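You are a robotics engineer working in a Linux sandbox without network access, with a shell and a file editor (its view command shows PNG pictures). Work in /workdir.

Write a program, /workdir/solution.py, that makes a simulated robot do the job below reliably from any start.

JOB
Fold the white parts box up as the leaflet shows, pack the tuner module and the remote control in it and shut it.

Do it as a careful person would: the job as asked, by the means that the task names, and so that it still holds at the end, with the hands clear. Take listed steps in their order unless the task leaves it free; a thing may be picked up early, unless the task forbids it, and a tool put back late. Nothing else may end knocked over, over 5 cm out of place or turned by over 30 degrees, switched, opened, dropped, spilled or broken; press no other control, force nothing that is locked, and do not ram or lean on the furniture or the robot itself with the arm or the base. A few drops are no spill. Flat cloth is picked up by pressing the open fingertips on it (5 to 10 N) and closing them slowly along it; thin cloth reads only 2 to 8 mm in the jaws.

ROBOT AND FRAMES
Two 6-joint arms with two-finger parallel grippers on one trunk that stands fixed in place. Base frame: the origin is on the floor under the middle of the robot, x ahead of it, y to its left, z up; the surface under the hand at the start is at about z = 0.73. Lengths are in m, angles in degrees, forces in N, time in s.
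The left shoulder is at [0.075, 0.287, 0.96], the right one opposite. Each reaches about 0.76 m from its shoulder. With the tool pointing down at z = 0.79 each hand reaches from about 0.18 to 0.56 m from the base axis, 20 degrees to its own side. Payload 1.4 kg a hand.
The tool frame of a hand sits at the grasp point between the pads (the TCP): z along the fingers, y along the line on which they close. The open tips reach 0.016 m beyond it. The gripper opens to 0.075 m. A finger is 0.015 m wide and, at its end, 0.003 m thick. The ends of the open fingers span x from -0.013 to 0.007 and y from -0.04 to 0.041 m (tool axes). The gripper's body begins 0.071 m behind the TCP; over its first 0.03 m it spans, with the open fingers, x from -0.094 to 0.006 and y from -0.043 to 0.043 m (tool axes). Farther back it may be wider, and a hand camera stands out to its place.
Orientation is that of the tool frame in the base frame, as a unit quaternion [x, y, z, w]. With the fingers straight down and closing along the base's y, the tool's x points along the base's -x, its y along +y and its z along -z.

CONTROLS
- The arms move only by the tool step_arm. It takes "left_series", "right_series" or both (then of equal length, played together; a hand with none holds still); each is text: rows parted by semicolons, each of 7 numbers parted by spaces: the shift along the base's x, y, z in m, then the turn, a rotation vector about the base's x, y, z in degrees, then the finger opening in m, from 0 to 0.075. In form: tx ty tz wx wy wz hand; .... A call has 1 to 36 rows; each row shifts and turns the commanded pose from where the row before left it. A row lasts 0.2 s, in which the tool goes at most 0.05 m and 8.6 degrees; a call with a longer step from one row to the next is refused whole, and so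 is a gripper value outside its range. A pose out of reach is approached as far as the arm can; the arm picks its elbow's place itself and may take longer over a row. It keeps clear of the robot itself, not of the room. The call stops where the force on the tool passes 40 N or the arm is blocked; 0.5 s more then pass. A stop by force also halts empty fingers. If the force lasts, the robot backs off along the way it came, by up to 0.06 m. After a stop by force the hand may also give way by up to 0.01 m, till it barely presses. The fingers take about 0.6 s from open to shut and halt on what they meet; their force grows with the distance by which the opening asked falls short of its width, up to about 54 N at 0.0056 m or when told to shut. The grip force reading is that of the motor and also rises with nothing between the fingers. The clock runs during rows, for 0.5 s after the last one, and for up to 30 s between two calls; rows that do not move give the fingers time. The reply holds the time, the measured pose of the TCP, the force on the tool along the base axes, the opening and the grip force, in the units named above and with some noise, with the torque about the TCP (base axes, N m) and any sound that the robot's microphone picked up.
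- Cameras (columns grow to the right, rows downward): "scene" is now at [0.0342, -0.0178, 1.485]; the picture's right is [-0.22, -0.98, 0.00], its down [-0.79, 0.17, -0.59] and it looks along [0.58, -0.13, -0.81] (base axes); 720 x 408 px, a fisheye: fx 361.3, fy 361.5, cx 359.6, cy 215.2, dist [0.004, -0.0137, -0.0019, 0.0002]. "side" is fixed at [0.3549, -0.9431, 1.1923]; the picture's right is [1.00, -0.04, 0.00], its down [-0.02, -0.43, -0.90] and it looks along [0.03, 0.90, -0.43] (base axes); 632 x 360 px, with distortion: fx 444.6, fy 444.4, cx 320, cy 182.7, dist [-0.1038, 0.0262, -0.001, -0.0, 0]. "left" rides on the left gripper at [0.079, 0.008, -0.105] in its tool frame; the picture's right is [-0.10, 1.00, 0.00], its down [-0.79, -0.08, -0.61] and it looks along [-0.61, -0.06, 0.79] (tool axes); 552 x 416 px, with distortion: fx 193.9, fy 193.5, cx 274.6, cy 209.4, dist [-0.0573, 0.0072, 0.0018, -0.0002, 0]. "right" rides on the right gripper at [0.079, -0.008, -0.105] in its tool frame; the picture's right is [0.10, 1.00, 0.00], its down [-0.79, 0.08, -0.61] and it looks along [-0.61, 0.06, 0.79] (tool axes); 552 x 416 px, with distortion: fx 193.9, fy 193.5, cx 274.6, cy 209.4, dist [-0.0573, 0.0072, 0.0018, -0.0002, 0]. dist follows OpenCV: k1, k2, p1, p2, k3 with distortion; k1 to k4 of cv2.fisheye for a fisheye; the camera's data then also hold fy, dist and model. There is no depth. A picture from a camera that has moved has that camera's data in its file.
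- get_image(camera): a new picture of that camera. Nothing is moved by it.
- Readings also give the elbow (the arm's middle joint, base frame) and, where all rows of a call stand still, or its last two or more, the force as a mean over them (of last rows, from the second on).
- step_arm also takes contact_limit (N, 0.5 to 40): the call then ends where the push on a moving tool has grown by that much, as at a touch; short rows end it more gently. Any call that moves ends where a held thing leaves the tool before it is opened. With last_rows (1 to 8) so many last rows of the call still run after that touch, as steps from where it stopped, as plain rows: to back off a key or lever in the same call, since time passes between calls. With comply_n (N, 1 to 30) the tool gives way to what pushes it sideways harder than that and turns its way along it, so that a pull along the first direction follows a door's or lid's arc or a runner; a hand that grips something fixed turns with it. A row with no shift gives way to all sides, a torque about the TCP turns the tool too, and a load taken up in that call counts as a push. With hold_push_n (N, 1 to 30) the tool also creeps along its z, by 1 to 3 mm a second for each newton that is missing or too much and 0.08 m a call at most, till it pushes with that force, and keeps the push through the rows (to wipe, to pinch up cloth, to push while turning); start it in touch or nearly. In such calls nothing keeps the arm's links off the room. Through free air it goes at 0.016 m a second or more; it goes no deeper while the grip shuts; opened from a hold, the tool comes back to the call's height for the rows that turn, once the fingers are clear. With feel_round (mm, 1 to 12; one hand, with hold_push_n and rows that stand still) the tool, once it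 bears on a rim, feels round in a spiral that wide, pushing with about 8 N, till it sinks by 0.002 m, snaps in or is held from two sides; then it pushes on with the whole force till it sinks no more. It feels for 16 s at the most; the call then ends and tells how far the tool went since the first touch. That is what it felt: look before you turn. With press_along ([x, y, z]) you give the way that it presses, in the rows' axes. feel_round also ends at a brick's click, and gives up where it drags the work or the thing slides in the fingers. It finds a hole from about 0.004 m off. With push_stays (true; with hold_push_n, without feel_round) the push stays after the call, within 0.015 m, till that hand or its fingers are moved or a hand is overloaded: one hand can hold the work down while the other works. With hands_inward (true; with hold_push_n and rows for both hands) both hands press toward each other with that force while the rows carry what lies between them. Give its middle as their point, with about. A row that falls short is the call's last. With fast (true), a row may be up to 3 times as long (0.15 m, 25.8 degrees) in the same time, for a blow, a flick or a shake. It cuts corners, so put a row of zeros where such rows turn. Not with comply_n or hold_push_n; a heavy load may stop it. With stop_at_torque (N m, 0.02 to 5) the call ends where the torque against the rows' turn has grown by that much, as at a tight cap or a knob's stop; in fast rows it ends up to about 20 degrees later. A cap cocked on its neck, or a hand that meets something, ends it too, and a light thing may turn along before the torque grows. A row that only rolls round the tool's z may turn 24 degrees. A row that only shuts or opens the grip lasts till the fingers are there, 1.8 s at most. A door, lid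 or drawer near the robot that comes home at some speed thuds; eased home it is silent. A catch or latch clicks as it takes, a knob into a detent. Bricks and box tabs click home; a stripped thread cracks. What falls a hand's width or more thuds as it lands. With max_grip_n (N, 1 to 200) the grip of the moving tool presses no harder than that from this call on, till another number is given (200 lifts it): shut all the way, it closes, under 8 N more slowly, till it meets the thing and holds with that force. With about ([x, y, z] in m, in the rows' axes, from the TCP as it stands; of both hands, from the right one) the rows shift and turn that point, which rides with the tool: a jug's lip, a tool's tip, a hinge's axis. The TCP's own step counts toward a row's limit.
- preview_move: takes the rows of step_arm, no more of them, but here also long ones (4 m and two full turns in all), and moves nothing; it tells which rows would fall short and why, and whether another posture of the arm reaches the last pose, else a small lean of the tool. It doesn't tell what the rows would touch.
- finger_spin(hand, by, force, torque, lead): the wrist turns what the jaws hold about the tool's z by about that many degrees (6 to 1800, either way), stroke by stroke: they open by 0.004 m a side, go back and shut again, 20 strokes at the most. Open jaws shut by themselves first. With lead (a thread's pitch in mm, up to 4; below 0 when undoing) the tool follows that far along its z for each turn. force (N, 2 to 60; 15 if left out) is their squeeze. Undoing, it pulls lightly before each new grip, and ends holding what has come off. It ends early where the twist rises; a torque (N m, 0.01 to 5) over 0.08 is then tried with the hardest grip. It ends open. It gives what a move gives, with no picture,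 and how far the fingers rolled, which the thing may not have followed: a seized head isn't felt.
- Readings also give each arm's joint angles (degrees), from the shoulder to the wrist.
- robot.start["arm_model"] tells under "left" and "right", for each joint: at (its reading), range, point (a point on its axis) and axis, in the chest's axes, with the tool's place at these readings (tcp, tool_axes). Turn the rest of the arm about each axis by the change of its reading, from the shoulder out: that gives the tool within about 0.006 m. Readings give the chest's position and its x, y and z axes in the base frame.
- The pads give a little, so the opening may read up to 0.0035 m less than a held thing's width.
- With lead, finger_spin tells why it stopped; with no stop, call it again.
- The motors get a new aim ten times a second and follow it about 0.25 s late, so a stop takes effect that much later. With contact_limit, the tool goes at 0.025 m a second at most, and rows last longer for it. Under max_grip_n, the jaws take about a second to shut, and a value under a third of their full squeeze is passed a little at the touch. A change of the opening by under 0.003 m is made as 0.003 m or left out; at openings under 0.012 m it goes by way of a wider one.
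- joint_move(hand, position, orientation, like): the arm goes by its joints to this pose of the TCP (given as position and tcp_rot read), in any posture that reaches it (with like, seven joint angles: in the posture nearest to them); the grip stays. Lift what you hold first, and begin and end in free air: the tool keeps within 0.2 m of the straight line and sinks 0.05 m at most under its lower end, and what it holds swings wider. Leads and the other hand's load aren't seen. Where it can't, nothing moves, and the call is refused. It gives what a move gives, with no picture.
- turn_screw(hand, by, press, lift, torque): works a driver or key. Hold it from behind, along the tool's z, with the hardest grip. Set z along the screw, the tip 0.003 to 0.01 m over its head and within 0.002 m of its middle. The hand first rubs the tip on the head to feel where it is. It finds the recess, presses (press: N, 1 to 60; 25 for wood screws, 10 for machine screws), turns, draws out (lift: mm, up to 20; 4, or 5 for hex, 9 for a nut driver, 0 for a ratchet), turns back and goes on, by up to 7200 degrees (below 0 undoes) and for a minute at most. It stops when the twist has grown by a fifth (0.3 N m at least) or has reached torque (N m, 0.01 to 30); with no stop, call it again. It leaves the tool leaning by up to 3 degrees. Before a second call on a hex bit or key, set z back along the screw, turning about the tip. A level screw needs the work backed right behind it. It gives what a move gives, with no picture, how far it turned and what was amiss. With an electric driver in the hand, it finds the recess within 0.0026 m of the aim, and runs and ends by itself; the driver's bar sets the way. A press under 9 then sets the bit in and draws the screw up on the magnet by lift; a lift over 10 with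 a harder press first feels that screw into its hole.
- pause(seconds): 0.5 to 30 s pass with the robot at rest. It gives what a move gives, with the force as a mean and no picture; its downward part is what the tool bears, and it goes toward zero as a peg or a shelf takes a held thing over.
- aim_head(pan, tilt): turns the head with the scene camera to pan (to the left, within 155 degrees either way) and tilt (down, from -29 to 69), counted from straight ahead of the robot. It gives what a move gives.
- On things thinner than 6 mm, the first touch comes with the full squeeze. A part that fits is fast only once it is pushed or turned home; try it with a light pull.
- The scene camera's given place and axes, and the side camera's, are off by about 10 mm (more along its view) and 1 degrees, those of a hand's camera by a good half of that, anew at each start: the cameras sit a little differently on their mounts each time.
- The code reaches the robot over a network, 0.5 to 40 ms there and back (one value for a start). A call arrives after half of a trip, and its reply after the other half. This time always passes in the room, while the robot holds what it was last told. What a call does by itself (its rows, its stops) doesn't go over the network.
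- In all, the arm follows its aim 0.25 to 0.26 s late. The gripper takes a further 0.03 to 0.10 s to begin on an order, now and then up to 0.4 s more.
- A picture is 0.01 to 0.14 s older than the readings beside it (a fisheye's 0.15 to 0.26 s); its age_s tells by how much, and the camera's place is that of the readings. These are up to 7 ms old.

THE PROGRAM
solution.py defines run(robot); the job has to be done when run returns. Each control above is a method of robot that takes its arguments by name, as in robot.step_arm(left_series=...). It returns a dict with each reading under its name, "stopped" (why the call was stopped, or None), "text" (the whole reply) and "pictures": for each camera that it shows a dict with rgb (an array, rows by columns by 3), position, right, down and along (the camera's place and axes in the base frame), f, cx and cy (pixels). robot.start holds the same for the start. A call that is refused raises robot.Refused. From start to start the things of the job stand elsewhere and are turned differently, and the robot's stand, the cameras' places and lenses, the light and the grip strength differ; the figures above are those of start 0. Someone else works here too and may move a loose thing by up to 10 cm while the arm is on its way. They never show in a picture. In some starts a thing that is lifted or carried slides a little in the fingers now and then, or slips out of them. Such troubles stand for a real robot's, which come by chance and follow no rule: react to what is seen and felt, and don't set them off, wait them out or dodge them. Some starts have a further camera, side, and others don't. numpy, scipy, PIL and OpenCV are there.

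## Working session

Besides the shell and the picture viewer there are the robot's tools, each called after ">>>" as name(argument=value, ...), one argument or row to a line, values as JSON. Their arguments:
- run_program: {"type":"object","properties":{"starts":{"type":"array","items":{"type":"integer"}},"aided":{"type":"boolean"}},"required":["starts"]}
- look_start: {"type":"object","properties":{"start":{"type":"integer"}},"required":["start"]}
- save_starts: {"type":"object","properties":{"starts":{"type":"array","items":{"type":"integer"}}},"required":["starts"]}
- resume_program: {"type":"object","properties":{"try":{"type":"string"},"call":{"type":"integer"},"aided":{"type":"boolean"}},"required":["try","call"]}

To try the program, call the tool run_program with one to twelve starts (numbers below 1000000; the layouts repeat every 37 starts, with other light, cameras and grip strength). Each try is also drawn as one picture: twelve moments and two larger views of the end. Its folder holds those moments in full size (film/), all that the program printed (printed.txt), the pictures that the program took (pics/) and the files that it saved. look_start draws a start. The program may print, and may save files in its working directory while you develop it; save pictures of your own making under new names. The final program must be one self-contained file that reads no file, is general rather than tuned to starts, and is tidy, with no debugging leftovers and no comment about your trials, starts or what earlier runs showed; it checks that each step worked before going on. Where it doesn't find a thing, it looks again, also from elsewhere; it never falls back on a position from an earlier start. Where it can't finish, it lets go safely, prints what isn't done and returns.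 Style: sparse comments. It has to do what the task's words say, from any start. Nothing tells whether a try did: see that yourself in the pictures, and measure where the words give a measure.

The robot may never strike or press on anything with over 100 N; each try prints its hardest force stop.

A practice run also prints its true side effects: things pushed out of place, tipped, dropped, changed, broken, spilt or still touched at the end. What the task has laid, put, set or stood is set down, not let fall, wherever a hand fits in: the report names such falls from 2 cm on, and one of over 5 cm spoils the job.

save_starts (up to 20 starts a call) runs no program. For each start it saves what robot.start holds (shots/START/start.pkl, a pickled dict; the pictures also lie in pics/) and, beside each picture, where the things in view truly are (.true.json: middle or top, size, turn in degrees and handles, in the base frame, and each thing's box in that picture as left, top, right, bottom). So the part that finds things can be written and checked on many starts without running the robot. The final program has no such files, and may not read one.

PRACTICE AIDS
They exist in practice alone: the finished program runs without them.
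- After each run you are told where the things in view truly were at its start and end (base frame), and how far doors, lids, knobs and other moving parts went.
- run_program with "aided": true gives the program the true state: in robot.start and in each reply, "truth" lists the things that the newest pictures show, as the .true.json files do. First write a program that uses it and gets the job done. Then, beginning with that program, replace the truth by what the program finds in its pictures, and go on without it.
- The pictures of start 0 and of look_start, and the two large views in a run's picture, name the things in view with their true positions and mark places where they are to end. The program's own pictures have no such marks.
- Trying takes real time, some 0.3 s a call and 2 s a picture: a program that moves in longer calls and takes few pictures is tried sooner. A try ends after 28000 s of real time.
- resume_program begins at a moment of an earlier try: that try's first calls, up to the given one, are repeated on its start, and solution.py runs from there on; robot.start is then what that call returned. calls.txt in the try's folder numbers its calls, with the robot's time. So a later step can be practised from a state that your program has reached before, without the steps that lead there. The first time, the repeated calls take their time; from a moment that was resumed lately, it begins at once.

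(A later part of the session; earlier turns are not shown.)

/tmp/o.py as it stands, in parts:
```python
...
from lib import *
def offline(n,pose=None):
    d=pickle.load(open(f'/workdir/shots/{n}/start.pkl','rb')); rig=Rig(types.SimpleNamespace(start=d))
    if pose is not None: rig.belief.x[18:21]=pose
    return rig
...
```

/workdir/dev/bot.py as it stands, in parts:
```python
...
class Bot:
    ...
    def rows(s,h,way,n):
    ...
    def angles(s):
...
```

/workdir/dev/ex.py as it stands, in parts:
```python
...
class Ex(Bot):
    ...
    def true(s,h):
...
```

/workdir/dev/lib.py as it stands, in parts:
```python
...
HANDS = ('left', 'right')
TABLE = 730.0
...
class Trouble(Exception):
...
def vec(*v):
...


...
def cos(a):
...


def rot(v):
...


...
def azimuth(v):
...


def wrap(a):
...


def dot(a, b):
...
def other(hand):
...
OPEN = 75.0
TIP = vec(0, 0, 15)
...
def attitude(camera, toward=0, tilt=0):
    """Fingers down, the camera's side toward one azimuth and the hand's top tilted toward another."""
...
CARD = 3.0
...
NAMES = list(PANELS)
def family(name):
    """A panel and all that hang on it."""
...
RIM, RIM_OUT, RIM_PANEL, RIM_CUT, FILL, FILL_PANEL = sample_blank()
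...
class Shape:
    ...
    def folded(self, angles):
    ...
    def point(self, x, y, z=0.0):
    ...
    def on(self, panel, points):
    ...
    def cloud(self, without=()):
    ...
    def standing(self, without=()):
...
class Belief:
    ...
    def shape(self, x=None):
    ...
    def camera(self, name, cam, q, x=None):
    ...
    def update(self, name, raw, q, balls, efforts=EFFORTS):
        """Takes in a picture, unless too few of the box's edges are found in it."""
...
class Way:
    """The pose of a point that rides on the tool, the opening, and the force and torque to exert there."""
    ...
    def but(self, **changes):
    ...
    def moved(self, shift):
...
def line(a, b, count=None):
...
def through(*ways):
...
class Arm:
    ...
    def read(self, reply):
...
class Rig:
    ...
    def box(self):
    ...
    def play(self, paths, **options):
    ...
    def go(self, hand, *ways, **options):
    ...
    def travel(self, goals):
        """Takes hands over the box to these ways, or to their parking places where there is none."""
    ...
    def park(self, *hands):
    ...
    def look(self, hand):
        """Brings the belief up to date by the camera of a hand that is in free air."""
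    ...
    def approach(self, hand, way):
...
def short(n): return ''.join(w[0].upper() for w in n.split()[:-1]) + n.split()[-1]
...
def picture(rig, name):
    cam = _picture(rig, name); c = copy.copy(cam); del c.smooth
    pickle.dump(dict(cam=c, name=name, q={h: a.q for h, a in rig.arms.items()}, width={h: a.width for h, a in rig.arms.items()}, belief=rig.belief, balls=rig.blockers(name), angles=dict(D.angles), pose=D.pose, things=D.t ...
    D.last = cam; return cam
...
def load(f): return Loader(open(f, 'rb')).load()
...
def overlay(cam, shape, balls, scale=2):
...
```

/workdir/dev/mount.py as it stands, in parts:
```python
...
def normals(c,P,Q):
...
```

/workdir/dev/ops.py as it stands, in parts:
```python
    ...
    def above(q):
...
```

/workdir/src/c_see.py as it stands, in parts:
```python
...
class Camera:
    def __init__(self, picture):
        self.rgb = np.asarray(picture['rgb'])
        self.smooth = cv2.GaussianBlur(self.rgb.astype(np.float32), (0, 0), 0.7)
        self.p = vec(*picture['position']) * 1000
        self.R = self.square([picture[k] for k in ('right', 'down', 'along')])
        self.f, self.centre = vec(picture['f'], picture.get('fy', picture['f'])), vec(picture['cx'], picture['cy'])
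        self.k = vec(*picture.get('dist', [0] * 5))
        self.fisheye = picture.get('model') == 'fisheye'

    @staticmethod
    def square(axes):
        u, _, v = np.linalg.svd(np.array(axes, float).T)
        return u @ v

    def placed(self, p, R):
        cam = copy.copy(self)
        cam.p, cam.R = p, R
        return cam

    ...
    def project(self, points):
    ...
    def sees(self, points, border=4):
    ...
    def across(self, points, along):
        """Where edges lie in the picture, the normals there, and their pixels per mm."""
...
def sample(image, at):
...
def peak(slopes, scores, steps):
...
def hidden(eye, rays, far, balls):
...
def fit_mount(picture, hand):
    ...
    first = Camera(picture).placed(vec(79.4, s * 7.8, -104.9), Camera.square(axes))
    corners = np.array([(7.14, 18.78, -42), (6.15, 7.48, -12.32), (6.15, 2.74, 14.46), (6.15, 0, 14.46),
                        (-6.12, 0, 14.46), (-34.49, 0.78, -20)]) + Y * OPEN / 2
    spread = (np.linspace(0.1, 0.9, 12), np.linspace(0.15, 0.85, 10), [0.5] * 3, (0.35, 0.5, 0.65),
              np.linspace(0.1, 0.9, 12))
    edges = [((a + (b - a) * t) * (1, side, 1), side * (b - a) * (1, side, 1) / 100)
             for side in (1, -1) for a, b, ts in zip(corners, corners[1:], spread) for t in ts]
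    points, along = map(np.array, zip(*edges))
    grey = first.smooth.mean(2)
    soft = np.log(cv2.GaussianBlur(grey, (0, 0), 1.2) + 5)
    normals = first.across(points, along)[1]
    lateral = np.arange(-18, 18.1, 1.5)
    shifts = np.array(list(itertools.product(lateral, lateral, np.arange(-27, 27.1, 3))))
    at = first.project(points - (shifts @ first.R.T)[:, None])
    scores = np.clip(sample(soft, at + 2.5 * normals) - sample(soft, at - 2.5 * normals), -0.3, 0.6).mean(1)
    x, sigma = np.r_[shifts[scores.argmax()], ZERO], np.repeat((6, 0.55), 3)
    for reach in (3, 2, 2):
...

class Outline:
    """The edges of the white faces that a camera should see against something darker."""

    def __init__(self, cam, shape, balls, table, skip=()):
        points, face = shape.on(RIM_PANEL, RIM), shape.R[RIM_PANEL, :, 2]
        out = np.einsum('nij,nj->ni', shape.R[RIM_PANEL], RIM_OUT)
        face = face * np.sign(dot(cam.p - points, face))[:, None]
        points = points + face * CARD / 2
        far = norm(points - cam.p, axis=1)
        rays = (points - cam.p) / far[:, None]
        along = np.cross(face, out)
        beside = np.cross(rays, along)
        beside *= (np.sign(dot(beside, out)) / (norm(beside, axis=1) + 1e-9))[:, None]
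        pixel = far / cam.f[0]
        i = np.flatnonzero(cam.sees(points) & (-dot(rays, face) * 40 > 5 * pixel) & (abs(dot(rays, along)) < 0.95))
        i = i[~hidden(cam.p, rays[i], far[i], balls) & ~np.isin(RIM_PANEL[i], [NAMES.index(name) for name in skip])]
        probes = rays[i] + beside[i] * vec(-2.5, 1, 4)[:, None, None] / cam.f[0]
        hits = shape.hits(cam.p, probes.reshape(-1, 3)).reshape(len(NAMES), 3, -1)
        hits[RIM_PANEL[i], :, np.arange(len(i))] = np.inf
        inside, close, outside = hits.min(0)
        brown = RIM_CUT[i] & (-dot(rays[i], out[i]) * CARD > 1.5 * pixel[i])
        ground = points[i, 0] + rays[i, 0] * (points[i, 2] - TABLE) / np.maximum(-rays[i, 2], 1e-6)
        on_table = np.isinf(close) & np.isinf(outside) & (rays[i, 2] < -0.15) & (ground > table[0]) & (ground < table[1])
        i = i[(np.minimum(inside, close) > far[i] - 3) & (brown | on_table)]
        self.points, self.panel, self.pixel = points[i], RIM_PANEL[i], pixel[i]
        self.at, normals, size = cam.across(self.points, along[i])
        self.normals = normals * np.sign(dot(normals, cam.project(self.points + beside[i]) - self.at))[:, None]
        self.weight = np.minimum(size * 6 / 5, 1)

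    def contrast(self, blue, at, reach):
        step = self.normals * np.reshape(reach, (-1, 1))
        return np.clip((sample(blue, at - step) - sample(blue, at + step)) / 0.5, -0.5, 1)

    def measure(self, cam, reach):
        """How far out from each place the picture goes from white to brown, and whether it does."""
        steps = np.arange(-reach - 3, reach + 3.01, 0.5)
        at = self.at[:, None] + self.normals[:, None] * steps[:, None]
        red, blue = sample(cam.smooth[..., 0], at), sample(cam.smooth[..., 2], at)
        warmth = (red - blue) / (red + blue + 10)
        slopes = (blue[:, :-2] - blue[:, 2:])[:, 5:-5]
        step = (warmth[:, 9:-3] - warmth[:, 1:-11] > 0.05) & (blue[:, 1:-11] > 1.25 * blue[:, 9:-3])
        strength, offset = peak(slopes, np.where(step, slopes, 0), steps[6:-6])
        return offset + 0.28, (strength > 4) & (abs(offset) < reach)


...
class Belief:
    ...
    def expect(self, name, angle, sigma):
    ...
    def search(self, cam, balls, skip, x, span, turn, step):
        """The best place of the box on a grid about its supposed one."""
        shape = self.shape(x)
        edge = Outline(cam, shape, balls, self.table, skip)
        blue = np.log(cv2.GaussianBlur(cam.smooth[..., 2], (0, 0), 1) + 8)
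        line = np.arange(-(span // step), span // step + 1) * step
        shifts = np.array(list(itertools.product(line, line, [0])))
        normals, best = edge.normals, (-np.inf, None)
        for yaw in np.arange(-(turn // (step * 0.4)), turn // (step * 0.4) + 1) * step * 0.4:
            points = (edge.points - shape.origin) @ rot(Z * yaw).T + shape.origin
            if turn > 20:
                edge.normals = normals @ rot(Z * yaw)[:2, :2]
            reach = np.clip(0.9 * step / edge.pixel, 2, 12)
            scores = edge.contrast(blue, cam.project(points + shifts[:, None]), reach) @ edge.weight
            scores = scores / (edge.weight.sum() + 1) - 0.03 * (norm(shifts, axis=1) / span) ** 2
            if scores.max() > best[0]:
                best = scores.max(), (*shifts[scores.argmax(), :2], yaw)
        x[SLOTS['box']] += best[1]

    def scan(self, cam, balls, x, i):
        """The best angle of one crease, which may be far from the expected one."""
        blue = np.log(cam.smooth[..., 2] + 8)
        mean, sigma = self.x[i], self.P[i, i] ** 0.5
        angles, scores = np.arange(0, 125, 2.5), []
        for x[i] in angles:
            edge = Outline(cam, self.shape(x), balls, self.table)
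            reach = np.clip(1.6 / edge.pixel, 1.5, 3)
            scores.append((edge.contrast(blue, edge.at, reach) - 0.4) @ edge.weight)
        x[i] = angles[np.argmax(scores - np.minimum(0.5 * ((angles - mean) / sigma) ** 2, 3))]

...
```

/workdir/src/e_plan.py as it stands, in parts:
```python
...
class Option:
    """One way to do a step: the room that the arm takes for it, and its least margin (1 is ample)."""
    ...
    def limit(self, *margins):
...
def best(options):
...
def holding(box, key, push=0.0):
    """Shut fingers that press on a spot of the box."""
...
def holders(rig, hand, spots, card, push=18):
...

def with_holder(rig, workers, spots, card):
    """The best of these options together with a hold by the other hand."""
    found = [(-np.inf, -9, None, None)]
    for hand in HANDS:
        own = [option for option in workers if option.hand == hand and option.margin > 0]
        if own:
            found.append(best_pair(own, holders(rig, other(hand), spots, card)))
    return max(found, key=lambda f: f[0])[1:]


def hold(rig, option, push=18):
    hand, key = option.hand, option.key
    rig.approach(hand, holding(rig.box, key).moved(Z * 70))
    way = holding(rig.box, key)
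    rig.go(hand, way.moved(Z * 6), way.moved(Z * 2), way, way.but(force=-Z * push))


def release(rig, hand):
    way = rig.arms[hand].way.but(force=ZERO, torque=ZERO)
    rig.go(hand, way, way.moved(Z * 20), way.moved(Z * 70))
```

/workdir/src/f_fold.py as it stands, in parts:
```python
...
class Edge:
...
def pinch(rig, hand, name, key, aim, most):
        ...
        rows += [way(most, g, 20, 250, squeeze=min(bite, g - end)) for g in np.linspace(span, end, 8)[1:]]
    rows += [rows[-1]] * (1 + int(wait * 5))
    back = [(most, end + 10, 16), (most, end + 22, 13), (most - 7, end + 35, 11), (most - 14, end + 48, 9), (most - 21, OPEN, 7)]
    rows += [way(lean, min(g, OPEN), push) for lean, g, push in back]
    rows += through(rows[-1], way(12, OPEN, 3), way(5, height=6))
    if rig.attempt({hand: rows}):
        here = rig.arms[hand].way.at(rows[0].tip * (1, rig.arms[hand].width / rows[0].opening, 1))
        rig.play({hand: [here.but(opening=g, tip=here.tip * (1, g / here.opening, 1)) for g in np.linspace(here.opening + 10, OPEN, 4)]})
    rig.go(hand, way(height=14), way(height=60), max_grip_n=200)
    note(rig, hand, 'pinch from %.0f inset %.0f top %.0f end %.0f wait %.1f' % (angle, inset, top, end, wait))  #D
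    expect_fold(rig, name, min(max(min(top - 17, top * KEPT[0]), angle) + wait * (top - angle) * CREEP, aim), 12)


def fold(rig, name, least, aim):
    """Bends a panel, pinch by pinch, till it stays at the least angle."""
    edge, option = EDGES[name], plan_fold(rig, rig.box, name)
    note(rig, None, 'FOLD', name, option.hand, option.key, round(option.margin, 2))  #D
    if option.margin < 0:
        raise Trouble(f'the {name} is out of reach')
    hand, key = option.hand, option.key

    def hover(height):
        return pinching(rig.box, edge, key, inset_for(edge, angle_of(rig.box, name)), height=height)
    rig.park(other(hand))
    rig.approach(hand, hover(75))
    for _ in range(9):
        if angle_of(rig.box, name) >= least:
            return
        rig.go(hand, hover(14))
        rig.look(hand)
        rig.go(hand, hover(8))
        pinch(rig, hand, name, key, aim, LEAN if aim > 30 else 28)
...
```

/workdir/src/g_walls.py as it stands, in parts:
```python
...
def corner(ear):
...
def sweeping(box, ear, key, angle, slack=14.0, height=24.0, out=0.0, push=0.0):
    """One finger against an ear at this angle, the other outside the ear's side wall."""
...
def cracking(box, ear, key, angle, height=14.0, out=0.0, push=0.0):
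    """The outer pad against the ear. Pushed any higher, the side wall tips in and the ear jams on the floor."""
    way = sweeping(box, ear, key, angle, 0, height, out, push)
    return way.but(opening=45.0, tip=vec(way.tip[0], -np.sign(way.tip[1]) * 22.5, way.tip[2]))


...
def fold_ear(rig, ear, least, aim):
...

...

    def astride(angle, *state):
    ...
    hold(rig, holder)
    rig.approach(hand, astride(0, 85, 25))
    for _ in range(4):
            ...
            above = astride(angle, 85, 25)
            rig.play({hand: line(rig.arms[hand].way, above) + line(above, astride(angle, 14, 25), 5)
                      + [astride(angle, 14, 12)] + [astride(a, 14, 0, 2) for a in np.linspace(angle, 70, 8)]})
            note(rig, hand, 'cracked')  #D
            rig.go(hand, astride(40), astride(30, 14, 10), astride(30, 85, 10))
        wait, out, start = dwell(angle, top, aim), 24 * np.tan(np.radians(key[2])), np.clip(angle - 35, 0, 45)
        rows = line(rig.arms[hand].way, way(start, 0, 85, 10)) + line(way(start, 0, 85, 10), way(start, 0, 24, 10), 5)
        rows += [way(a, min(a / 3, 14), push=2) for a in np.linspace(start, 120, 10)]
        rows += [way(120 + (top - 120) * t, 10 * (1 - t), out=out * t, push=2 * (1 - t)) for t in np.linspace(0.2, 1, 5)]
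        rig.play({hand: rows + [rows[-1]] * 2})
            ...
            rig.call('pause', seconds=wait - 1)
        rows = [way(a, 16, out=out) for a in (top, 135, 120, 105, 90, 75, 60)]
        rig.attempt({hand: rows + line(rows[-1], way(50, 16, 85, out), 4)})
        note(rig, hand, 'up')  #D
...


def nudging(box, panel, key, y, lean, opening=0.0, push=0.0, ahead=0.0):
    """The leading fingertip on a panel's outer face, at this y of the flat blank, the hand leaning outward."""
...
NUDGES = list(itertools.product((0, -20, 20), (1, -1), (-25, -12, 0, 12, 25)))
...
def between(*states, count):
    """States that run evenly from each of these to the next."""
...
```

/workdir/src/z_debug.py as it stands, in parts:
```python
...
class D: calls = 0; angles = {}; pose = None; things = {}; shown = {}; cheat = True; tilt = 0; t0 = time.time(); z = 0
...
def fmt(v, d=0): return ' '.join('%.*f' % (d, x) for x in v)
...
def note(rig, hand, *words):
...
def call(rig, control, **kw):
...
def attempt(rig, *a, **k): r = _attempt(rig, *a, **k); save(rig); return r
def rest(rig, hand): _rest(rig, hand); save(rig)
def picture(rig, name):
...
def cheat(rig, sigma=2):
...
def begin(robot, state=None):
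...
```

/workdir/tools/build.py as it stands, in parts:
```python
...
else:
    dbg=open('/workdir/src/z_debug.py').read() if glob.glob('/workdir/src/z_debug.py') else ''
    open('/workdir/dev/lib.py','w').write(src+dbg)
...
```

```bash
cd /workdir; cat > tools/see.py <<'EOF'
import sys,glob; sys.path.insert(0,'/workdir/dev')
from lib import *
# see.py scale run:call ... : replays the filter on saved pictures and draws the result
ims=[]; sc=float(sys.argv[1])
for a in sys.argv[2:]:
    r,c=a.split(':'); f=glob.glob('/workdir/runs/%s*/p_%03d_*.pkl'%(r,int(c)))[0]; p=load(f); cam=p['cam']; cam.smooth=cv2.GaussianBlur(cam.rgb.astype(np.float32),(0,0),0.7)
    B=p['belief']; n=p['name']; q=p['q'].get(n); ok=B.update(n,cam,q,p['balls']); A=B.shape().angles
    print(a,n,ok,'%.2f'%B.share,B.x[18:21]-p['pose'],{short(k):'%.0f/%.0f'%(A[k],v) for k,v in p['angles'].items() if v>3 or A[k]>3})
    ims.append(overlay(B.camera(n,cam,q),B.shape(),p['balls'],sc))
h=max(i.shape[0] for i in ims); w=max(i.shape[1] for i in ims); ims=[np.pad(i,((0,h-i.shape[0]),(0,w-i.shape[1]),(0,0))) for i in ims]
k=2 if len(ims) in(2,4) else min(len(ims),3)
while len(ims)%k: ims.append(ims[0]*0)
cv2.imwrite('/workdir/view/m.png',np.vstack([np.hstack(ims[i:i+k]) for i in range(0,len(ims),k)]))
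EOF
python tools/see.py 1.2 031:185 031:246 029:67 031:285
```

```text
031:185 left True 0.58 [ 0.3 -0.3  0.8] {'RFear': '87/75', 'Rside': '74/75', 'Lside': '80/81'}
031:246 right True 0.76 [ 0.1 -0.1  0.9] {'RFear': '83/83', 'Rside': '75/75', 'RBear': '85/84', 'LFear': '86/86', 'Lside': '76/76', 'LBear': '70/77'}
029:67 right True 0.82 [-2.  1. -0.] {'Rwing': '98/102'}
031:285 left False 0.41 [-1.2  1.7  0.7] {'RFear': '83/83', 'Rside': '76/75', 'top': '9/7', 'inner': '3/5', 'RBear': '85/84', 'LFear': '86/86', 'Lside': '75/76', 'LBear': '84/84'}
```

View /workdir/view/m.png

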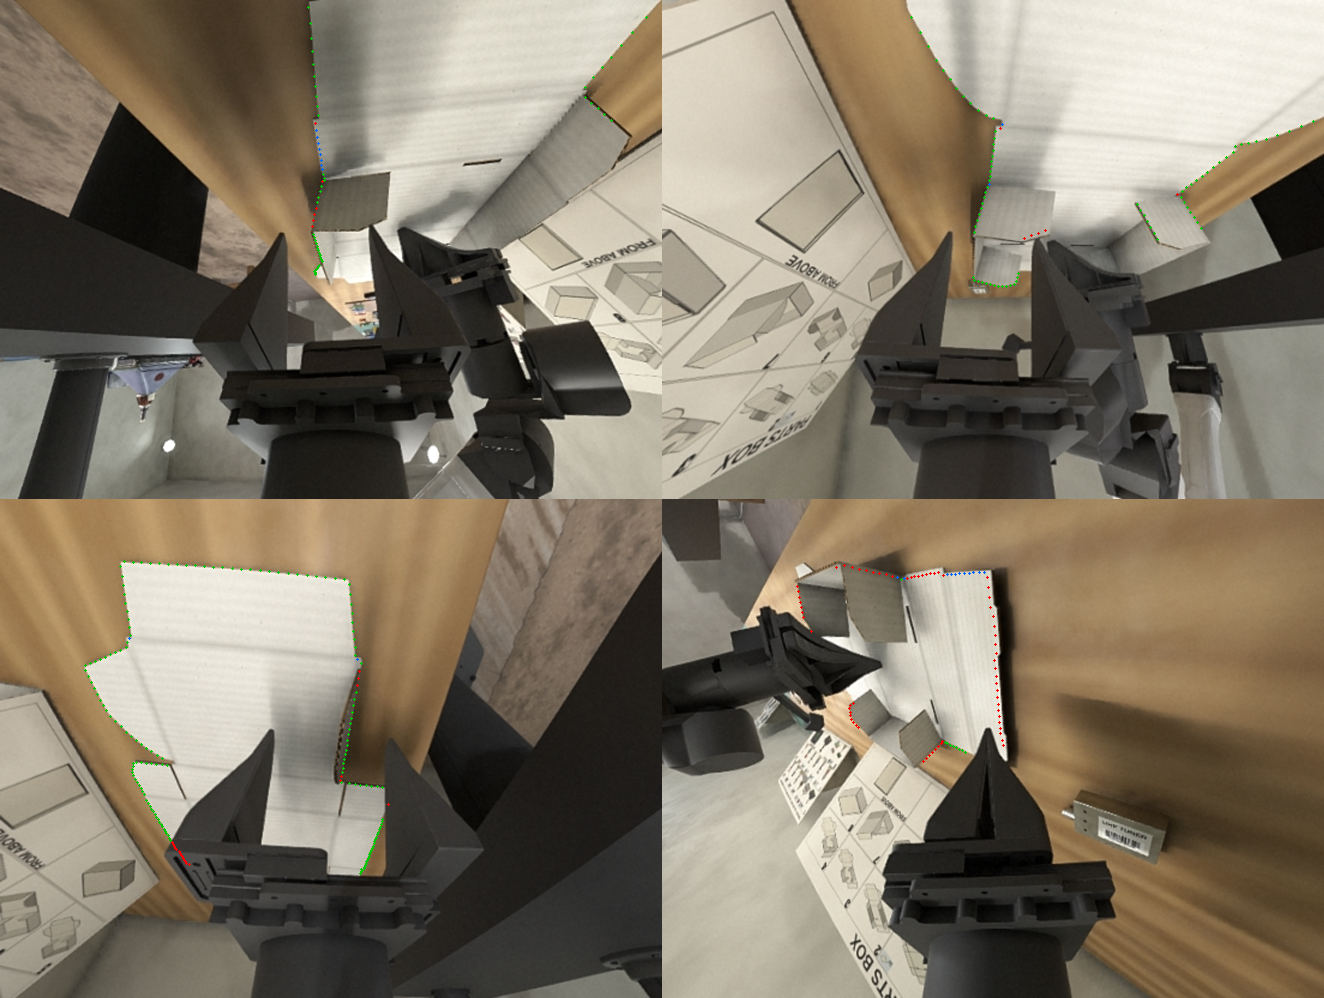

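```bash
cd /workdir; python - <<'EOF'
s=open('src/c_see.py').read()
s=s.replace("""        self.smooth = cv2.GaussianBlur(self.rgb.astype(np.float32), (0, 0), 0.7)
""","""        self.develop()
""").replace("""    @staticmethod
    def square(""","""    def develop(self):
        self.red, green, self.blue = cv2.split(cv2.GaussianBlur(self.rgb.astype(np.float32), (0, 0), 0.7))
        self.grey = (self.red + green + self.blue) / 3
        self.light = np.log(self.grey + 8)
        self.warmth = (self.red - self.blue) / (self.red + self.blue + 10)

    @staticmethod
    def square(""").replace("grey = first.smooth.mean(2)","grey = first.grey")
a=s.index("class Outline:"); b=s.index("SLOTS = ")
s=s[:a]+'''class Outline:
    """The edges of the white faces that a camera should see: against brown, or faintly against other faces."""

    def __init__(self, cam, shape, balls, table, skip=()):
        points, face = shape.on(RIM_PANEL, RIM), shape.R[RIM_PANEL, :, 2]
        out = np.einsum('nij,nj->ni', shape.R[RIM_PANEL], RIM_OUT)
        face = face * np.sign(dot(cam.p - points, face))[:, None]
        points = points + face * CARD / 2
        far = norm(points - cam.p, axis=1)
        rays = (points - cam.p) / far[:, None]
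        along = np.cross(face, out)
        beside = np.cross(rays, along)
        beside *= (np.sign(dot(beside, out)) / (norm(beside, axis=1) + 1e-9))[:, None]
        pixel = far / cam.f[0]
        i = np.flatnonzero(cam.sees(points) & (-dot(rays, face) * 40 > 4 * pixel) & (abs(dot(rays, along)) < 0.95))
        i = i[~hidden(cam.p, rays[i], far[i], balls) & ~np.isin(RIM_PANEL[i], [NAMES.index(name) for name in skip])]
        probes = rays[i] + beside[i] * vec(-2.5, 1, 4)[:, None, None] / cam.f[0]
        hits = shape.hits(cam.p, probes.reshape(-1, 3)).reshape(len(NAMES), 3, -1)
        hits[RIM_PANEL[i], :, np.arange(len(i))] = np.inf
        inside, close, outside = hits.min(0)
        ground = points[i, 0] + rays[i, 0] * (points[i, 2] - TABLE) / np.maximum(-rays[i, 2], 1e-6)
        brown = np.isinf(close) & np.isinf(outside) & (rays[i, 2] < -0.15) & (ground > table[0]) & (ground < table[1])
        brown |= RIM_CUT[i] & (-dot(rays[i], out[i]) * CARD > 2.2 * pixel[i])
        faint = RIM_CUT[i] & np.isfinite(outside) & (abs(dot(shape.R[hits[:, 2].argmin(0), :, 2], face[i])) < 0.8)
        keep = (np.minimum(inside, close) > far[i] - 3) & (brown | faint)
        i, self.brown = i[keep], brown[keep]
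        self.points, self.panel, self.pixel = points[i], RIM_PANEL[i], pixel[i]
        self.at, normals, size = cam.across(self.points, along[i])
        self.normals = normals * np.sign(dot(normals, cam.project(self.points + beside[i]) - self.at))[:, None]
        self.weight = np.minimum(size * 6 / 5, 1) * np.where(self.brown, 1, 0.6)

    def contrast(self, cam, at, reach):
        """From -0.5 to 1, how much the picture looks like these edges at these places."""
        step = self.normals * np.reshape(reach, (-1, 1))
        warmer = (sample(cam.warmth, at + step) - sample(cam.warmth, at - step)) / 0.15
        inner, middle, outer = (sample(cam.light, at + step * t) for t in (-1, 0.3, 1))
        change = np.maximum(abs(outer - inner), np.minimum(inner, outer) - middle) / 0.15
        return np.clip(np.where(self.brown, warmer, change), -0.5, 1)

    def measure(self, cam, reach):
        """How far out from each place the edge lies in the picture, and whether it was found."""
        steps = np.arange(-reach - 3, reach + 3.01, 0.5)
        at = self.at[:, None] + self.normals[:, None] * steps[:, None]
        red, blue, warmth, light = (sample(image, at) for image in (cam.red, cam.blue, cam.warmth, cam.light))
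        browner = np.maximum(blue[:, :-2] - blue[:, 2:], 0.8 * (red[:, 2:] - red[:, :-2]))[:, 5:-5]
        slopes = np.where(self.brown[:, None], browner, 120 * abs(light[:, :-2] - light[:, 2:])[:, 5:-5])
        fits = np.where(self.brown[:, None], warmth[:, 9:-3] - warmth[:, 1:-11] > 0.05, reach <= 5)
        strength, offset = peak(slopes, slopes * fits, steps[6:-6])
        return offset + 0.28 * self.brown, (strength > 4) & (abs(offset) < reach)


'''+s[b:]
s=s.replace("        blue = np.log(cv2.GaussianBlur(cam.smooth[..., 2], (0, 0), 1) + 8)\n","").replace("        blue = np.log(cam.smooth[..., 2] + 8)\n","").replace("edge.contrast(blue,","edge.contrast(cam,")
open('src/c_see.py','w').write(s)
s=open('src/z_debug.py').read()
s=s.replace("c = copy.copy(cam); del c.smooth","c = copy.copy(cam); del c.red, c.blue, c.grey, c.light, c.warmth")
open('src/z_debug.py','w').write(s)
s=open('tools/see.py').read()
s=s.replace("cam.smooth=cv2.GaussianBlur(cam.rgb.astype(np.float32),(0,0),0.7)","cam.develop()")
open('tools/see.py','w').write(s)
EOF
cat > tools/seeall.py <<'EOF'
import sys,glob; sys.path.insert(0,'/workdir/dev')
from lib import *
from multiprocessing import Pool
def one(f):
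    p=load(f); cam=p['cam']; cam.develop(); B=p['belief']; n=p['name']
    if n=='scene' and 'scene' not in sys.argv: return
    loose=[k for i,k in enumerate(NAMES[1:],21) if B.P[i,i]>36]; x0=B.x.copy()
    t=time.time(); ok=B.update(n,cam,p['q'].get(n),p['balls']); A=B.shape().angles; d=B.x[18:21]-p['pose']; d[2]=wrap(d[2])
    for a in(A,p['angles']): a['top']=a.get('top',0)+a.pop('inner',0)
    err={short(k):'%.0f/%.0f'%(A[k],v) for k,v in p['angles'].items() if abs(A[k]-v)>3.5}
    return f.split('/')[-2][:3]+':'+f.split('/')[-1][2:-4],ok,B.share,d,err,time.time()-t,[A[k]-p['angles'][k] for k in loose if k in p['angles']]
R=[r for r in Pool(2).map(one,sorted(f for a in sys.argv[1:] for f in glob.glob('/workdir/runs/%s*/p_*.pkl'%a))) if r]
for n,ok,sh,d,err,t,e in R:
    if sh<0.55 or err or abs(d[:2]).max()>9: print(n,ok,'%.2f'%sh,d,err)
print(len(R),'share',np.percentile([r[2]*100 for r in R],[0,10,50,90]),'time',np.percentile([r[5] for r in R],[50,100]),'loose err',np.percentile([e for r in R for e in r[6]],[0,10,50,90,100]))
EOF
python tools/build.py lib; python tools/seeall.py 029 030 031; python tools/see.py 1.2 031:185 031:246 029:67 031:285
```

```text
029:067_right True 0.81 [-2.  1. -0.] {'Rwing': '98/102'}
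030:184_left False 0.38 [-2.2  0.5  2.1] {}
030:189_left True 0.53 [-3.2  0.3  1.3] {'RFear': '85/1'}
030:194_left False 0.42 [-2.6 -0.7  1.3] {'RFear': '78/1'}
030:199_left True 0.48 [-3.  -0.9  1.9] {}
030:233_right False 0.32 [-5.8  1.6 -3.5] {}
030:238_right False 0.32 [-5.4  1.1 -2.7] {}
030:243_right False 0.33 [-3.7  1.8 -2.9] {}
030:248_right False 0.39 [-2.4  1.5 -1.8] {'RBear': '92/1'}
030:318_left True 0.64 [ 2.8 -1.  -1.1] {'top': '73/12'}
031:171_left True 0.79 [3.1 9.6 1.6] {}
031:226_right True 0.80 [-0.  -0.1 -0.2] {'RBear': '80/76'}
120 share [31.7 66.  78.8 85. ] time [0.2 0.8] loose err [-4.7 -0.8 -0.2  2.1 91.6]
031:185 left True 0.73 [ 0.1 -0.   0.8] {'RFear': '77/75', 'Rside': '74/75', 'Lside': '80/81'}
031:246 right True 0.78 [ 0.1 -0.1  0.9] {'RFear': '83/83', 'Rside': '75/75', 'RBear': '84/84', 'LFear': '86/86', 'Lside': '76/76', 'LBear': '77/77'}
029:67 right True 0.81 [-2.  1. -0.] {'Rwing': '98/102'}
031:285 left True 0.71 [-1.5  1.6  0.8] {'RFear': '83/83', 'Rside': '75/75', 'top': '9/7', 'inner': '2/5', 'RBear': '85/84', 'LFear': '86/86', 'Lside': '75/76', 'LBear': '84/84'}
```

View /workdir/view/m.png

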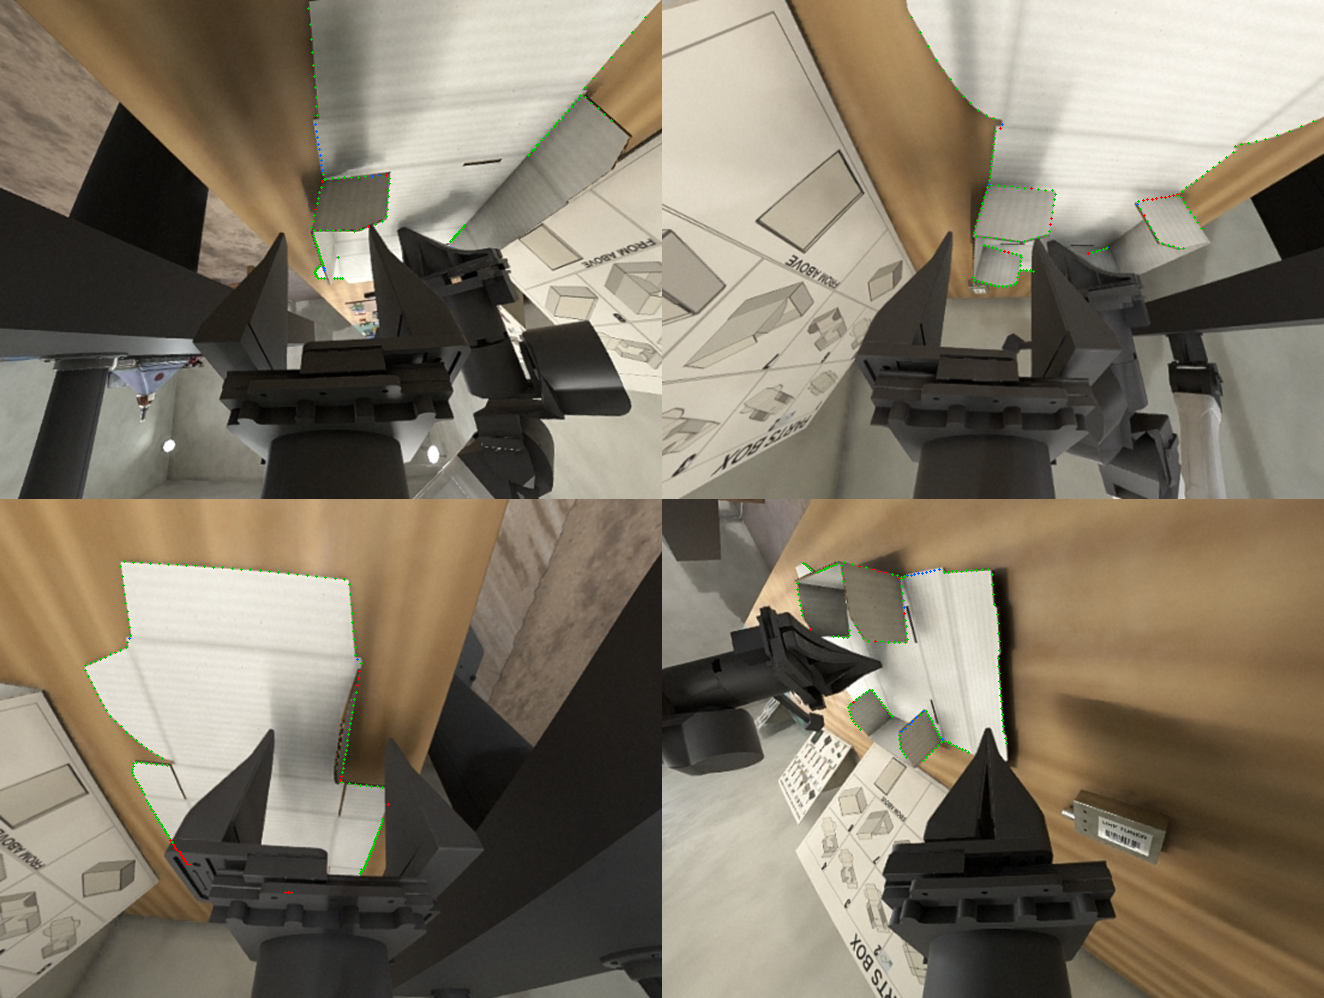

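```bash
cd /workdir; python - <<'EOF'
s=open('src/c_see.py').read()
s=s.replace("angles, scores = np.arange(0, 125, 2.5), []","angles, scores = np.arange(0, min(mean + 3 * sigma, 130), 2.5), []").replace("** 2, 3))]","** 2, 4))]")
open('src/c_see.py','w').write(s)
s=open('src/f_fold.py').read()
s=s.replace("rig.go(hand, way(height=14), way(height=60), max_grip_n=200)","rig.go(hand, way(height=14), way(height=70), way(height=75).moved(box.way(*edge.out) * -40 * (top > 110)), max_grip_n=200)")
s=s.replace("        rig.go(hand, hover(14))\n","        rig.go(hand, hover(70), hover(14))\n")
open('src/f_fold.py','w').write(s)
s=open('src/g_walls.py').read()
s=s.replace('''    way = sweeping(box, ear, key, angle, 0, height, out, push)
''','''    way = sweeping(box, ear, key, angle, 0, height, out, push).moved(box.way(0, corner(ear)[1] * 6 * cos(angle)))
''')
s=s.replace("line(above, astride(angle, 14, 25), 5)","line(above, astride(angle, 8, 20), 5)")
s=s.replace("[astride(angle, 14, 12)] + [astride(a, 14, 0, 2) for a in np.linspace(angle, 70, 8)]","[astride(angle, 7, 10)] + [astride(a, 7 + a / 5, 0, 2) for a in np.linspace(angle, 70, 8)]")
s=s.replace("rig.go(hand, astride(40), astride(30, 14, 10), astride(30, 85, 10))","rig.go(hand, astride(45, 20), astride(35, 24, 8), astride(35, 85, 8))")
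s=s.replace("way(start, 0, 24, 10), 5)","way(start, 0, 14, 10), 5)").replace("rows += [way(a, min(a / 3, 14), push=2) for a in np.linspace(start, 120, 10)]","rows += [way(a, min(a / 6, 8), 12 + a / 10, push=2) for a in np.linspace(start, 120, 10)]").replace("10 * (1 - t), out=out * t","8 * (1 - t), out=out * t")
s=s.replace("rows = [way(a, 16, out=out) for a in (top, 135, 120, 105, 90, 75, 60)]","rows = [way(a, 3 + (top - a) / 10, out=out) for a in np.linspace(top, 60, 9)]")
s=s.replace("rig.attempt({hand: rows + line(rows[-1], way(50, 16, 85, out), 4)})","above = way(55, 16, 85, out)\n        rig.attempt({hand: rows + through(rows[-1], above, above.moved(rig.box.way(corner(ear)[0] * -35, 0)))})")
s=s.replace("rig.approach(hand, astride(0, 85, 25))","rig.approach(hand, astride(0, 85, -25))")
open('src/g_walls.py','w').write(s)
EOF
cat > src/h_pack.py <<'EOF'


# ---------------------------------------------------------------- packing

class Thing:
    def __init__(self, name, length, height, place):
        self.name, self.length, self.height, self.place = name, length, height, place
        self.p, self.yaw = None, None


WIDTH = 42.0


def grasping(spot, camera, tilt, opening):
    return Way(spot + Z * 6, attitude(camera, camera, tilt), TIP, opening)


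def plan_pack(rig, box, thing):
    options, card = [], box.cloud(family('front') + ['base', 'right back ear', 'left back ear'])
    for hand, take, put, tilt in itertools.product(HANDS, (0, 180), (0, 180), (0, -15, 15, -30, 30)):
        ways = [grasping(thing.p + Z * z, thing.yaw + take, tilt, OPEN) for z in (0, 70)]
        ways += [grasping(box.point(0, thing.place, z), box.yaw + put, tilt, WIDTH + 6) for z in (CARD, 80)]
        options.append(Option(rig, hand, (take, put, tilt), ways, card[card[:, 2] > TABLE + 6], abs(tilt) / 30))
    return best(options)


def pack(rig, thing):
    option = plan_pack(rig, rig.box, thing)
    if option.margin < 0:
        raise Trouble(f'the {thing.name} is out of reach')
    hand, (take, put, tilt) = option.hand, option.key
    note(rig, None, 'PACK', thing.name, hand, option.key, round(option.margin, 2))  #D
    rig.park(other(hand))
    grasp = grasping(thing.p, thing.yaw + take, tilt, OPEN)
    rig.travel({hand: grasp.moved(Z * 70)})
    rig.rest(hand)
    rig.picture(hand)  #D
    rig.go(hand, grasp.moved(Z * 25), grasp)
    rig.picture(hand)  #D
    grasp = grasp.but(opening=0.0)
    rig.play({hand: [grasp] * 7}, max_grip_n=25)
    note(rig, hand, 'grasped')  #D
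    rig.go(hand, grasp.moved(Z * 40))

    def over(height):
        return grasping(rig.box.point(0, thing.place, CARD + height), rig.box.yaw + put, tilt, 0.0)
    rig.approach(hand, over(80))
    rig.go(hand, over(25), over(5), over(0), over(0).but(force=-Z * 4))
    note(rig, hand, 'put')  #D
    free = over(0).but(opening=WIDTH + 7)
    rig.attempt({hand: [free] * 3 + line(free, free.moved(Z * 80), 5)}, max_grip_n=200)
    note(rig, hand, 'free', D.things[thing.name])  #D
    rig.picture(hand)  #D
EOF
cat > src/i_lid.py <<'EOF'


# ---------------------------------------------------------------- the lid

def lifting(box, key, back, lid, opening=0.0, push=0.0):
    """The flap between the fingers."""
    (place, side, pitch), box = key, box.folded({'back': back, 'lid': lid})
    camera = azimuth(box.way(side, 0))
    R = rot(box.way(box.angles['flap'] - 90 + 0.8 * (back + lid), 0)) @ attitude(camera, camera, pitch)
    return Way(box.on(NAMES.index('flap'), vec(place, 287, CARD / 2)), R, TIP, opening, Z * push)


def shutting(box, key, back, lid, reach, *state):
    return nudging(box.folded({'back': back, 'lid': lid}), 'lid', key, 129.7 + reach, *state)


def plan_lid(rig, box, spots):
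    states = [(8, 2, 150, 40), (25, 10, 118, 40, 0, 2), (90, 15, 115, 25, 0, 2), (90, 30, 115, 20, 0, 3)]
    swept = np.concatenate([box.standing(family('front')), box.folded({'back': 90, 'lid': 28}).standing(family('front'))])
    workers, empty = [], np.zeros((0, 3))
    for hand in HANDS:
        for key in NUDGES:
            ways = [lifting(box, key, 0, 0, 40), lifting(box, key, 22, 8, 0, 2)] + [shutting(box, key, *state) for state in states]
            option = Option(rig, hand, key, ways, empty, abs(key[0]) / 100 + abs(key[2]) / 60)
            option.limit(Option(rig, hand, key, [shutting(box, key, 90, 90, 115, 0, 0, 12)], empty).margin)
            workers.append(option)
    return with_holder(rig, workers, spots, swept, 12)


def shut_lid(rig, spots):
    """Lifts the lid by its flap, gets a finger under it and sweeps it over."""
    margin, worker, holder = plan_lid(rig, rig.box, spots)
    if margin < 0:
        raise Trouble('the lid is out of reach')
    hand, key = worker.hand, worker.key
    note(rig, None, 'LID', hand, key, holder.key, round(margin, 2))  #D
    rig.park(hand)
    hold(rig, holder, 12)

    def flap(*state):
        return lifting(rig.box, key, *state)

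    def way(*state):
        return shutting(rig.box, key, *state)

    def entry():
        spot = way(rig.box.angles['back'], rig.box.angles['lid'], 133, 40).moved(rig.box.way(0, 14, -14))
        return spot.moved(Z * max(TABLE + 6 - spot.p[2], 0))
    rig.approach(hand, flap(0, 0, 40).moved(Z * 60))
    rig.go(hand, flap(0, 0, 40))
    rig.play({hand: [flap(0, 0)] * 4 + [flap(22 * t, 8 * t, 0, 2) for t in np.linspace(0, 1, 8)] + [flap(22, 8, 0, 2)] * 5})
    note(rig, hand, 'lifted')  #D
    free = flap(8, 2, 45)
    rig.attempt({hand: line(flap(22, 8), flap(8, 2), 4) + [free] * 3 + line(free, free.moved(Z * 50))})
    rig.belief.expect('back', 10, 7)
    rig.belief.expect('lid', 1, 3)
    rig.go(hand, entry().moved(rig.box.way(0, 25, 110)), entry().moved(rig.box.way(0, 25, 50)))
    rig.look(hand)
    note(rig, hand, 'let go')  #D
    rig.go(hand, entry().moved(rig.box.way(0, 8, 10)), entry(), entry().moved(rig.box.way(0, -14)))
    back, lid = rig.box.angles['back'], rig.box.angles['lid']
    states = [(back, lid, 128, 40, 0, 0), (max(back, 25), lid + 10, 118, 40, 0, 1.5), (max(back, 60), lid + 12, 115, 32, 0, 1.5),
              (90, lid + 15, 115, 25, 0, 2), (90, max(lid + 15, 28), 115, 20, 0, 2.5)]
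    for a, b in zip(states, states[1:]):
        rig.play({hand: [way(*state) for state in between(a, b, count=6)]})
        note(rig, hand, fmt(b))  #D
    rig.picture('scene')  #D
    release(rig, holder.hand)
    rig.go(holder.hand, rig.arms[holder.hand].way.moved(rig.box.way(0, -70, 20)))
    note(rig, hand, 'holder gone')  #D
    states = [states[-1], (90, 42, 105, 16, 0, 2.5), (90, 55, 98, 12, 0, 2.5), (90, 75, 92, 5, 0, 3), (90, 90, 90, 0, 0, 8)]
    for a, b in zip(states, states[1:]):
        rig.play({hand: [way(*state) for state in between(a, b, count=5)]})
        note(rig, hand, fmt(b))  #D
        rig.picture('scene')  #D
    rig.call('pause', seconds=20)
    release(rig, hand)
    note(rig, hand, 'released')  #D
    rig.belief.expect('back', 89, 3)
    rig.belief.expect('lid', 88, 7)
    rig.park()
    rig.picture('scene')  #D
EOF
python - <<'EOF'
s=open('/workdir/src/e_plan.py').read()
s=s.replace("def with_holder(rig, workers, spots, card):","def with_holder(rig, workers, spots, card, push=18):").replace("holders(rig, other(hand), spots, card)))","holders(rig, other(hand), spots, card, push)))")
s=s.replace("    rig.go(hand, way, way.moved(Z * 20), way.moved(Z * 70))","    up = -way.R[:, 2]\n    rig.go(hand, way, way.moved(Z * 8), way.moved(Z * 8 + up * 70))")
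s=s.replace("    rig.approach(hand, holding(rig.box, key).moved(Z * 70))\n    way = holding(rig.box, key)\n    rig.go(hand, way.moved(Z * 6),","    rig.approach(hand, holding(rig.box, key).moved(Z * 75))\n    way = holding(rig.box, key)\n    rig.go(hand, way.moved(Z * 6),")
open('/workdir/src/e_plan.py','w').write(s)
s=open('/workdir/src/z_debug.py').read()
s+='''
def true_thing(name):
    t = Thing(name, *{'tuner module': (84, 17, -19), 'remote control': (120, 16, 32)}[name]); T = D.things[name]
    t.p, t.yaw = vec(T['centre'][0] * 1000, T['centre'][1] * 1000, TABLE), T['yaw'] + 90
    return t
def step(f, rig, *a):
    try: f(rig, *a)
    except Trouble as e:
        print('TROUBLE', e)
        for h in HANDS: rig.rest(h)
        rig.park()
'''
open('/workdir/src/z_debug.py','w').write(s)
EOF
cat > exp/e.py <<'EOF'
def run(robot):
    rig = begin(robot); cheat(rig); rig.belief.table = 200, 610; rig.park(); rig.picture('scene')
    for n in ('right side', 'left side'): step(fold, rig, n, 88, 93)
    for n in ('right front ear', 'left front ear', 'right back ear', 'left back ear'): step(fold_ear, rig, n, 79, 86)
    step(fold, rig, 'top', 10, 17)
    rig.park(); rig.picture('scene')
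    step(roll_front, rig)
    rig.park(); rig.picture('scene')
    if D.angles['top'] + D.angles['inner'] < 160: return
    for n in ('right wing', 'left wing'): step(fold, rig, n, 90, 97)
    step(fold, rig, 'flap', 103, 110)
    rig.park(); rig.picture('scene')
    for n in ('remote control', 'tuner module'): step(pack, rig, true_thing(n))
    rig.park(); rig.picture('scene')
    step(shut_lid, rig, [(x, -10, 20) for x in (0, -25, 25)])
EOF
python tools/build.py exp/e.py; cat >> /tmp/o.py <<'EOF'
    b=b.folded({n:90 for n in NAMES[1:] if 'side' in n or 'ear' in n or n in('front','top','inner')}).folded({'right wing':95,'left wing':95,'flap':105})
    take(rig.robot.start); D.things={t['name']:t for t in __import__('json').load(open('/workdir/shots/7/pics/000_scene.true.json'))}
    for n in('remote control','tuner module'): o=plan_pack(rig,b,true_thing(n)); print(n,o.hand,o.key,round(o.margin,2))
    m,w,h=plan_lid(rig,b,[(x, -10, 20) for x in (0, -25, 25)]); print(m,w and (w.hand,w.key,h.key))
EOF
python /tmp/o.py | tail -8
```

```text
left side left [45, -1, -12] 0.98 0.1
right wing right [10, 1, 0] 0.56 0.1
left wing right [0, 1, 0] 1.1 0.1
right front ear 1 left (-1, 30, 3, 0) ((0, 50, 3.0), np.float64(-50.0), 10, -90) 0.4
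left front ear 1 left (1, 15, 3, 0) ((0, 100, 3.0), np.float64(-90.0), 10, 45) 0.2
right back ear 1 right (-1, 30, 3, 0) ((0, -50, 3.0), np.float64(50.0), 10, 90) 0.4
left back ear 1 right (-1, 30, 3, 0) ((0, -50, 3.0), np.float64(130.0), 10, -90) 0.2
1 left (0, 1, 0) ((0, 35, 3.0), np.float64(-90.0), 25, 45) 0.5
Traceback (most recent call last):
  File "/tmp/o.py", line 15, in <module>
    take(rig.robot.start); D.things={t['name']:t for t in __import__('json').load(open('/workdir/shots/7/pics/000_scene.true.json'))}
                                     ~^^^^^^^^
TypeError: string indices must be integers, not 'str'
```

```bash
cd /workdir; python - <<'EOF'
s=open('/tmp/o.py').read()
s=s.replace("take(rig.robot.start); D.things={t['name']:t for t in __import__('json').load(open('/workdir/shots/7/pics/000_scene.true.json'))}","D.things=truth(7)")
s=s.replace("def offline(","def truth(n):\n    import json,os\n    return {t['name']:t for c in('scene','side','left','right') if os.path.exists(f'/workdir/shots/{n}/pics/000_{c}.true.json') for t in json.load(open(f'/workdir/shots/{n}/pics/000_{c}.true.json'))['things']}\ndef offline(")
open('/tmp/o.py','w').write(s)
EOF
python /tmp/o.py | tail -3; cd /tmp; python -c "
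from o import *
for n in range(37):
    T=truth(n); b=T['white parts box']; f=lambda k:(T[k]['centre'][:2],T[k]['yaw']) if k in T else None
    print(n,f('white parts box'),f('tuner module'),f('remote control'))
"
```

```text
remote control right (0, 0, 0) 1.2
tuner module left (0, 0, 15) 1.2
0.35582579045631196 ('right', (0, 1, 0), ((-25, -10, 20), np.float64(90.0), 25, 90))
0 ([0.469, -0.008], 152.0) ([0.459, 0.279], -118.0) ([0.363, -0.421], -89.0)
1 ([0.414, 0.189], 145.0) ([0.464, 0.487], 27.0) ([0.381, -0.241], -119.0)
2 ([0.371, 0.095], 134.0) ([0.49, 0.369], 153.0) ([0.379, -0.312], 47.0)
3 ([0.401, 0.124], 177.0) ([0.42, 0.398], 146.0) ([0.313, -0.347], 104.0)
4 ([0.436, 0.011], -7.0) ([0.457, 0.448], 76.0) ([0.334, -0.262], -118.0)
5 ([0.44, 0.106], 165.0) ([0.508, 0.433], 137.0) ([0.445, -0.348], 84.0)
6 ([0.509, 0.204], 153.0) ([0.332, 0.457], 175.0) ([0.436, -0.21], -101.0)
7 ([0.389, 0.016], 176.0) ([0.52, 0.301], 4.0) ([0.381, -0.438], 114.0)
8 ([0.449, -0.049], -135.0) ([0.345, 0.237], -107.0) ([0.548, -0.387], 84.0)
9 ([0.521, 0.099], 152.0) ([0.424, 0.322], 58.0) ([0.409, -0.24], -105.0)
10 ([0.457, 0.035], 146.0) ([0.327, 0.401], 84.0) ([0.605, -0.259], -77.0)
11 ([0.432, 0.116], -175.0) ([0.612, 0.375], -98.0) ([0.613, -0.264], -35.0)
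12 ([0.331, 0.153], -146.0) ([0.378, 0.418], 68.0) ([0.339, -0.262], -31.0)
13 ([0.508, 0.072], 163.0) ([0.555, 0.332], -135.0) ([0.612, -0.385], 147.0)
14 ([0.457, -0.013], -8.0) ([0.299, 0.371], -108.0) ([0.402, -0.348], -22.0)
15 ([0.521, 0.059], 168.0) ([0.584, 0.329], 64.0) ([0.553, -0.365], 137.0)
16 ([0.481, -0.044], 176.0) ([0.447, 0.284], -138.0) ([0.54, -0.418], -130.0)
17 ([0.412, 0.085], 162.0) ([0.307, 0.477], -76.0) ([0.482, -0.312], -85.0)
18 ([0.503, 0.069], -166.0) ([0.682, 0.457], -112.0) ([0.593, -0.29], 64.0)
19 ([0.483, 0.033], 141.0) ([0.369, 0.255], -8.0) ([0.47, -0.301], -79.0)
20 ([0.504, -0.022], -164.0) ([0.412, 0.381], 31.0) ([0.464, -0.373], -146.0)
21 ([0.43, -0.006], 179.0) ([0.43, 0.393], -161.0) ([0.33, -0.397], 53.0)
22 ([0.343, 0.121], -169.0) ([0.284, 0.398], 114.0) ([0.355, -0.36], 110.0)
23 ([0.325, -0.008], -18.0) ([0.242, 0.325], 53.0) ([0.457, -0.375], 44.0)
24 ([0.39, 0.037], -160.0) ([0.539, 0.353], -89.0) ([0.416, -0.35], 36.0)
25 ([0.319, 0.01], 10.0) ([0.477, 0.273], 91.0) ([0.322, -0.358], 150.0)
26 ([0.421, 0.024], 170.0) ([0.43, 0.408], 99.0) ([0.637, -0.319], 6.0)
27 ([0.388, -0.074], 3.0) ([0.289, 0.336], -168.0) ([0.459, -0.367], -158.0)
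28 ([0.423, 0.064], -4.0) ([0.454, 0.512], 54.0) ([0.493, -0.178], -111.0)
29 ([0.483, 0.095], 162.0) ([0.338, 0.384], 128.0) ([0.324, -0.302], -2.0)
30 ([0.496, 0.124], -172.0) ([0.424, 0.393], -94.0) ([0.508, -0.285], 146.0)
31 ([0.36, 0.183], -3.0) ([0.36, 0.568], 130.0) ([0.3, -0.132], 57.0)
32 ([0.513, 0.131], 157.0) ([0.592, 0.454], -129.0) ([0.594, -0.278], 115.0)
33 ([0.352, 0.002], 3.0) ([0.586, 0.417], 154.0) ([0.52, -0.223], -102.0)
34 ([0.309, 0.012], -26.0) ([0.259, 0.376], -97.0) ([0.366, -0.325], -78.0)
35 ([0.495, -0.036], 12.0) ([0.559, 0.385], 132.0) ([0.509, -0.469], -153.0)
36 ([0.32, 0.038], 26.0) ([0.374, 0.543], 111.0) ([0.483, -0.23], -74.0)
```

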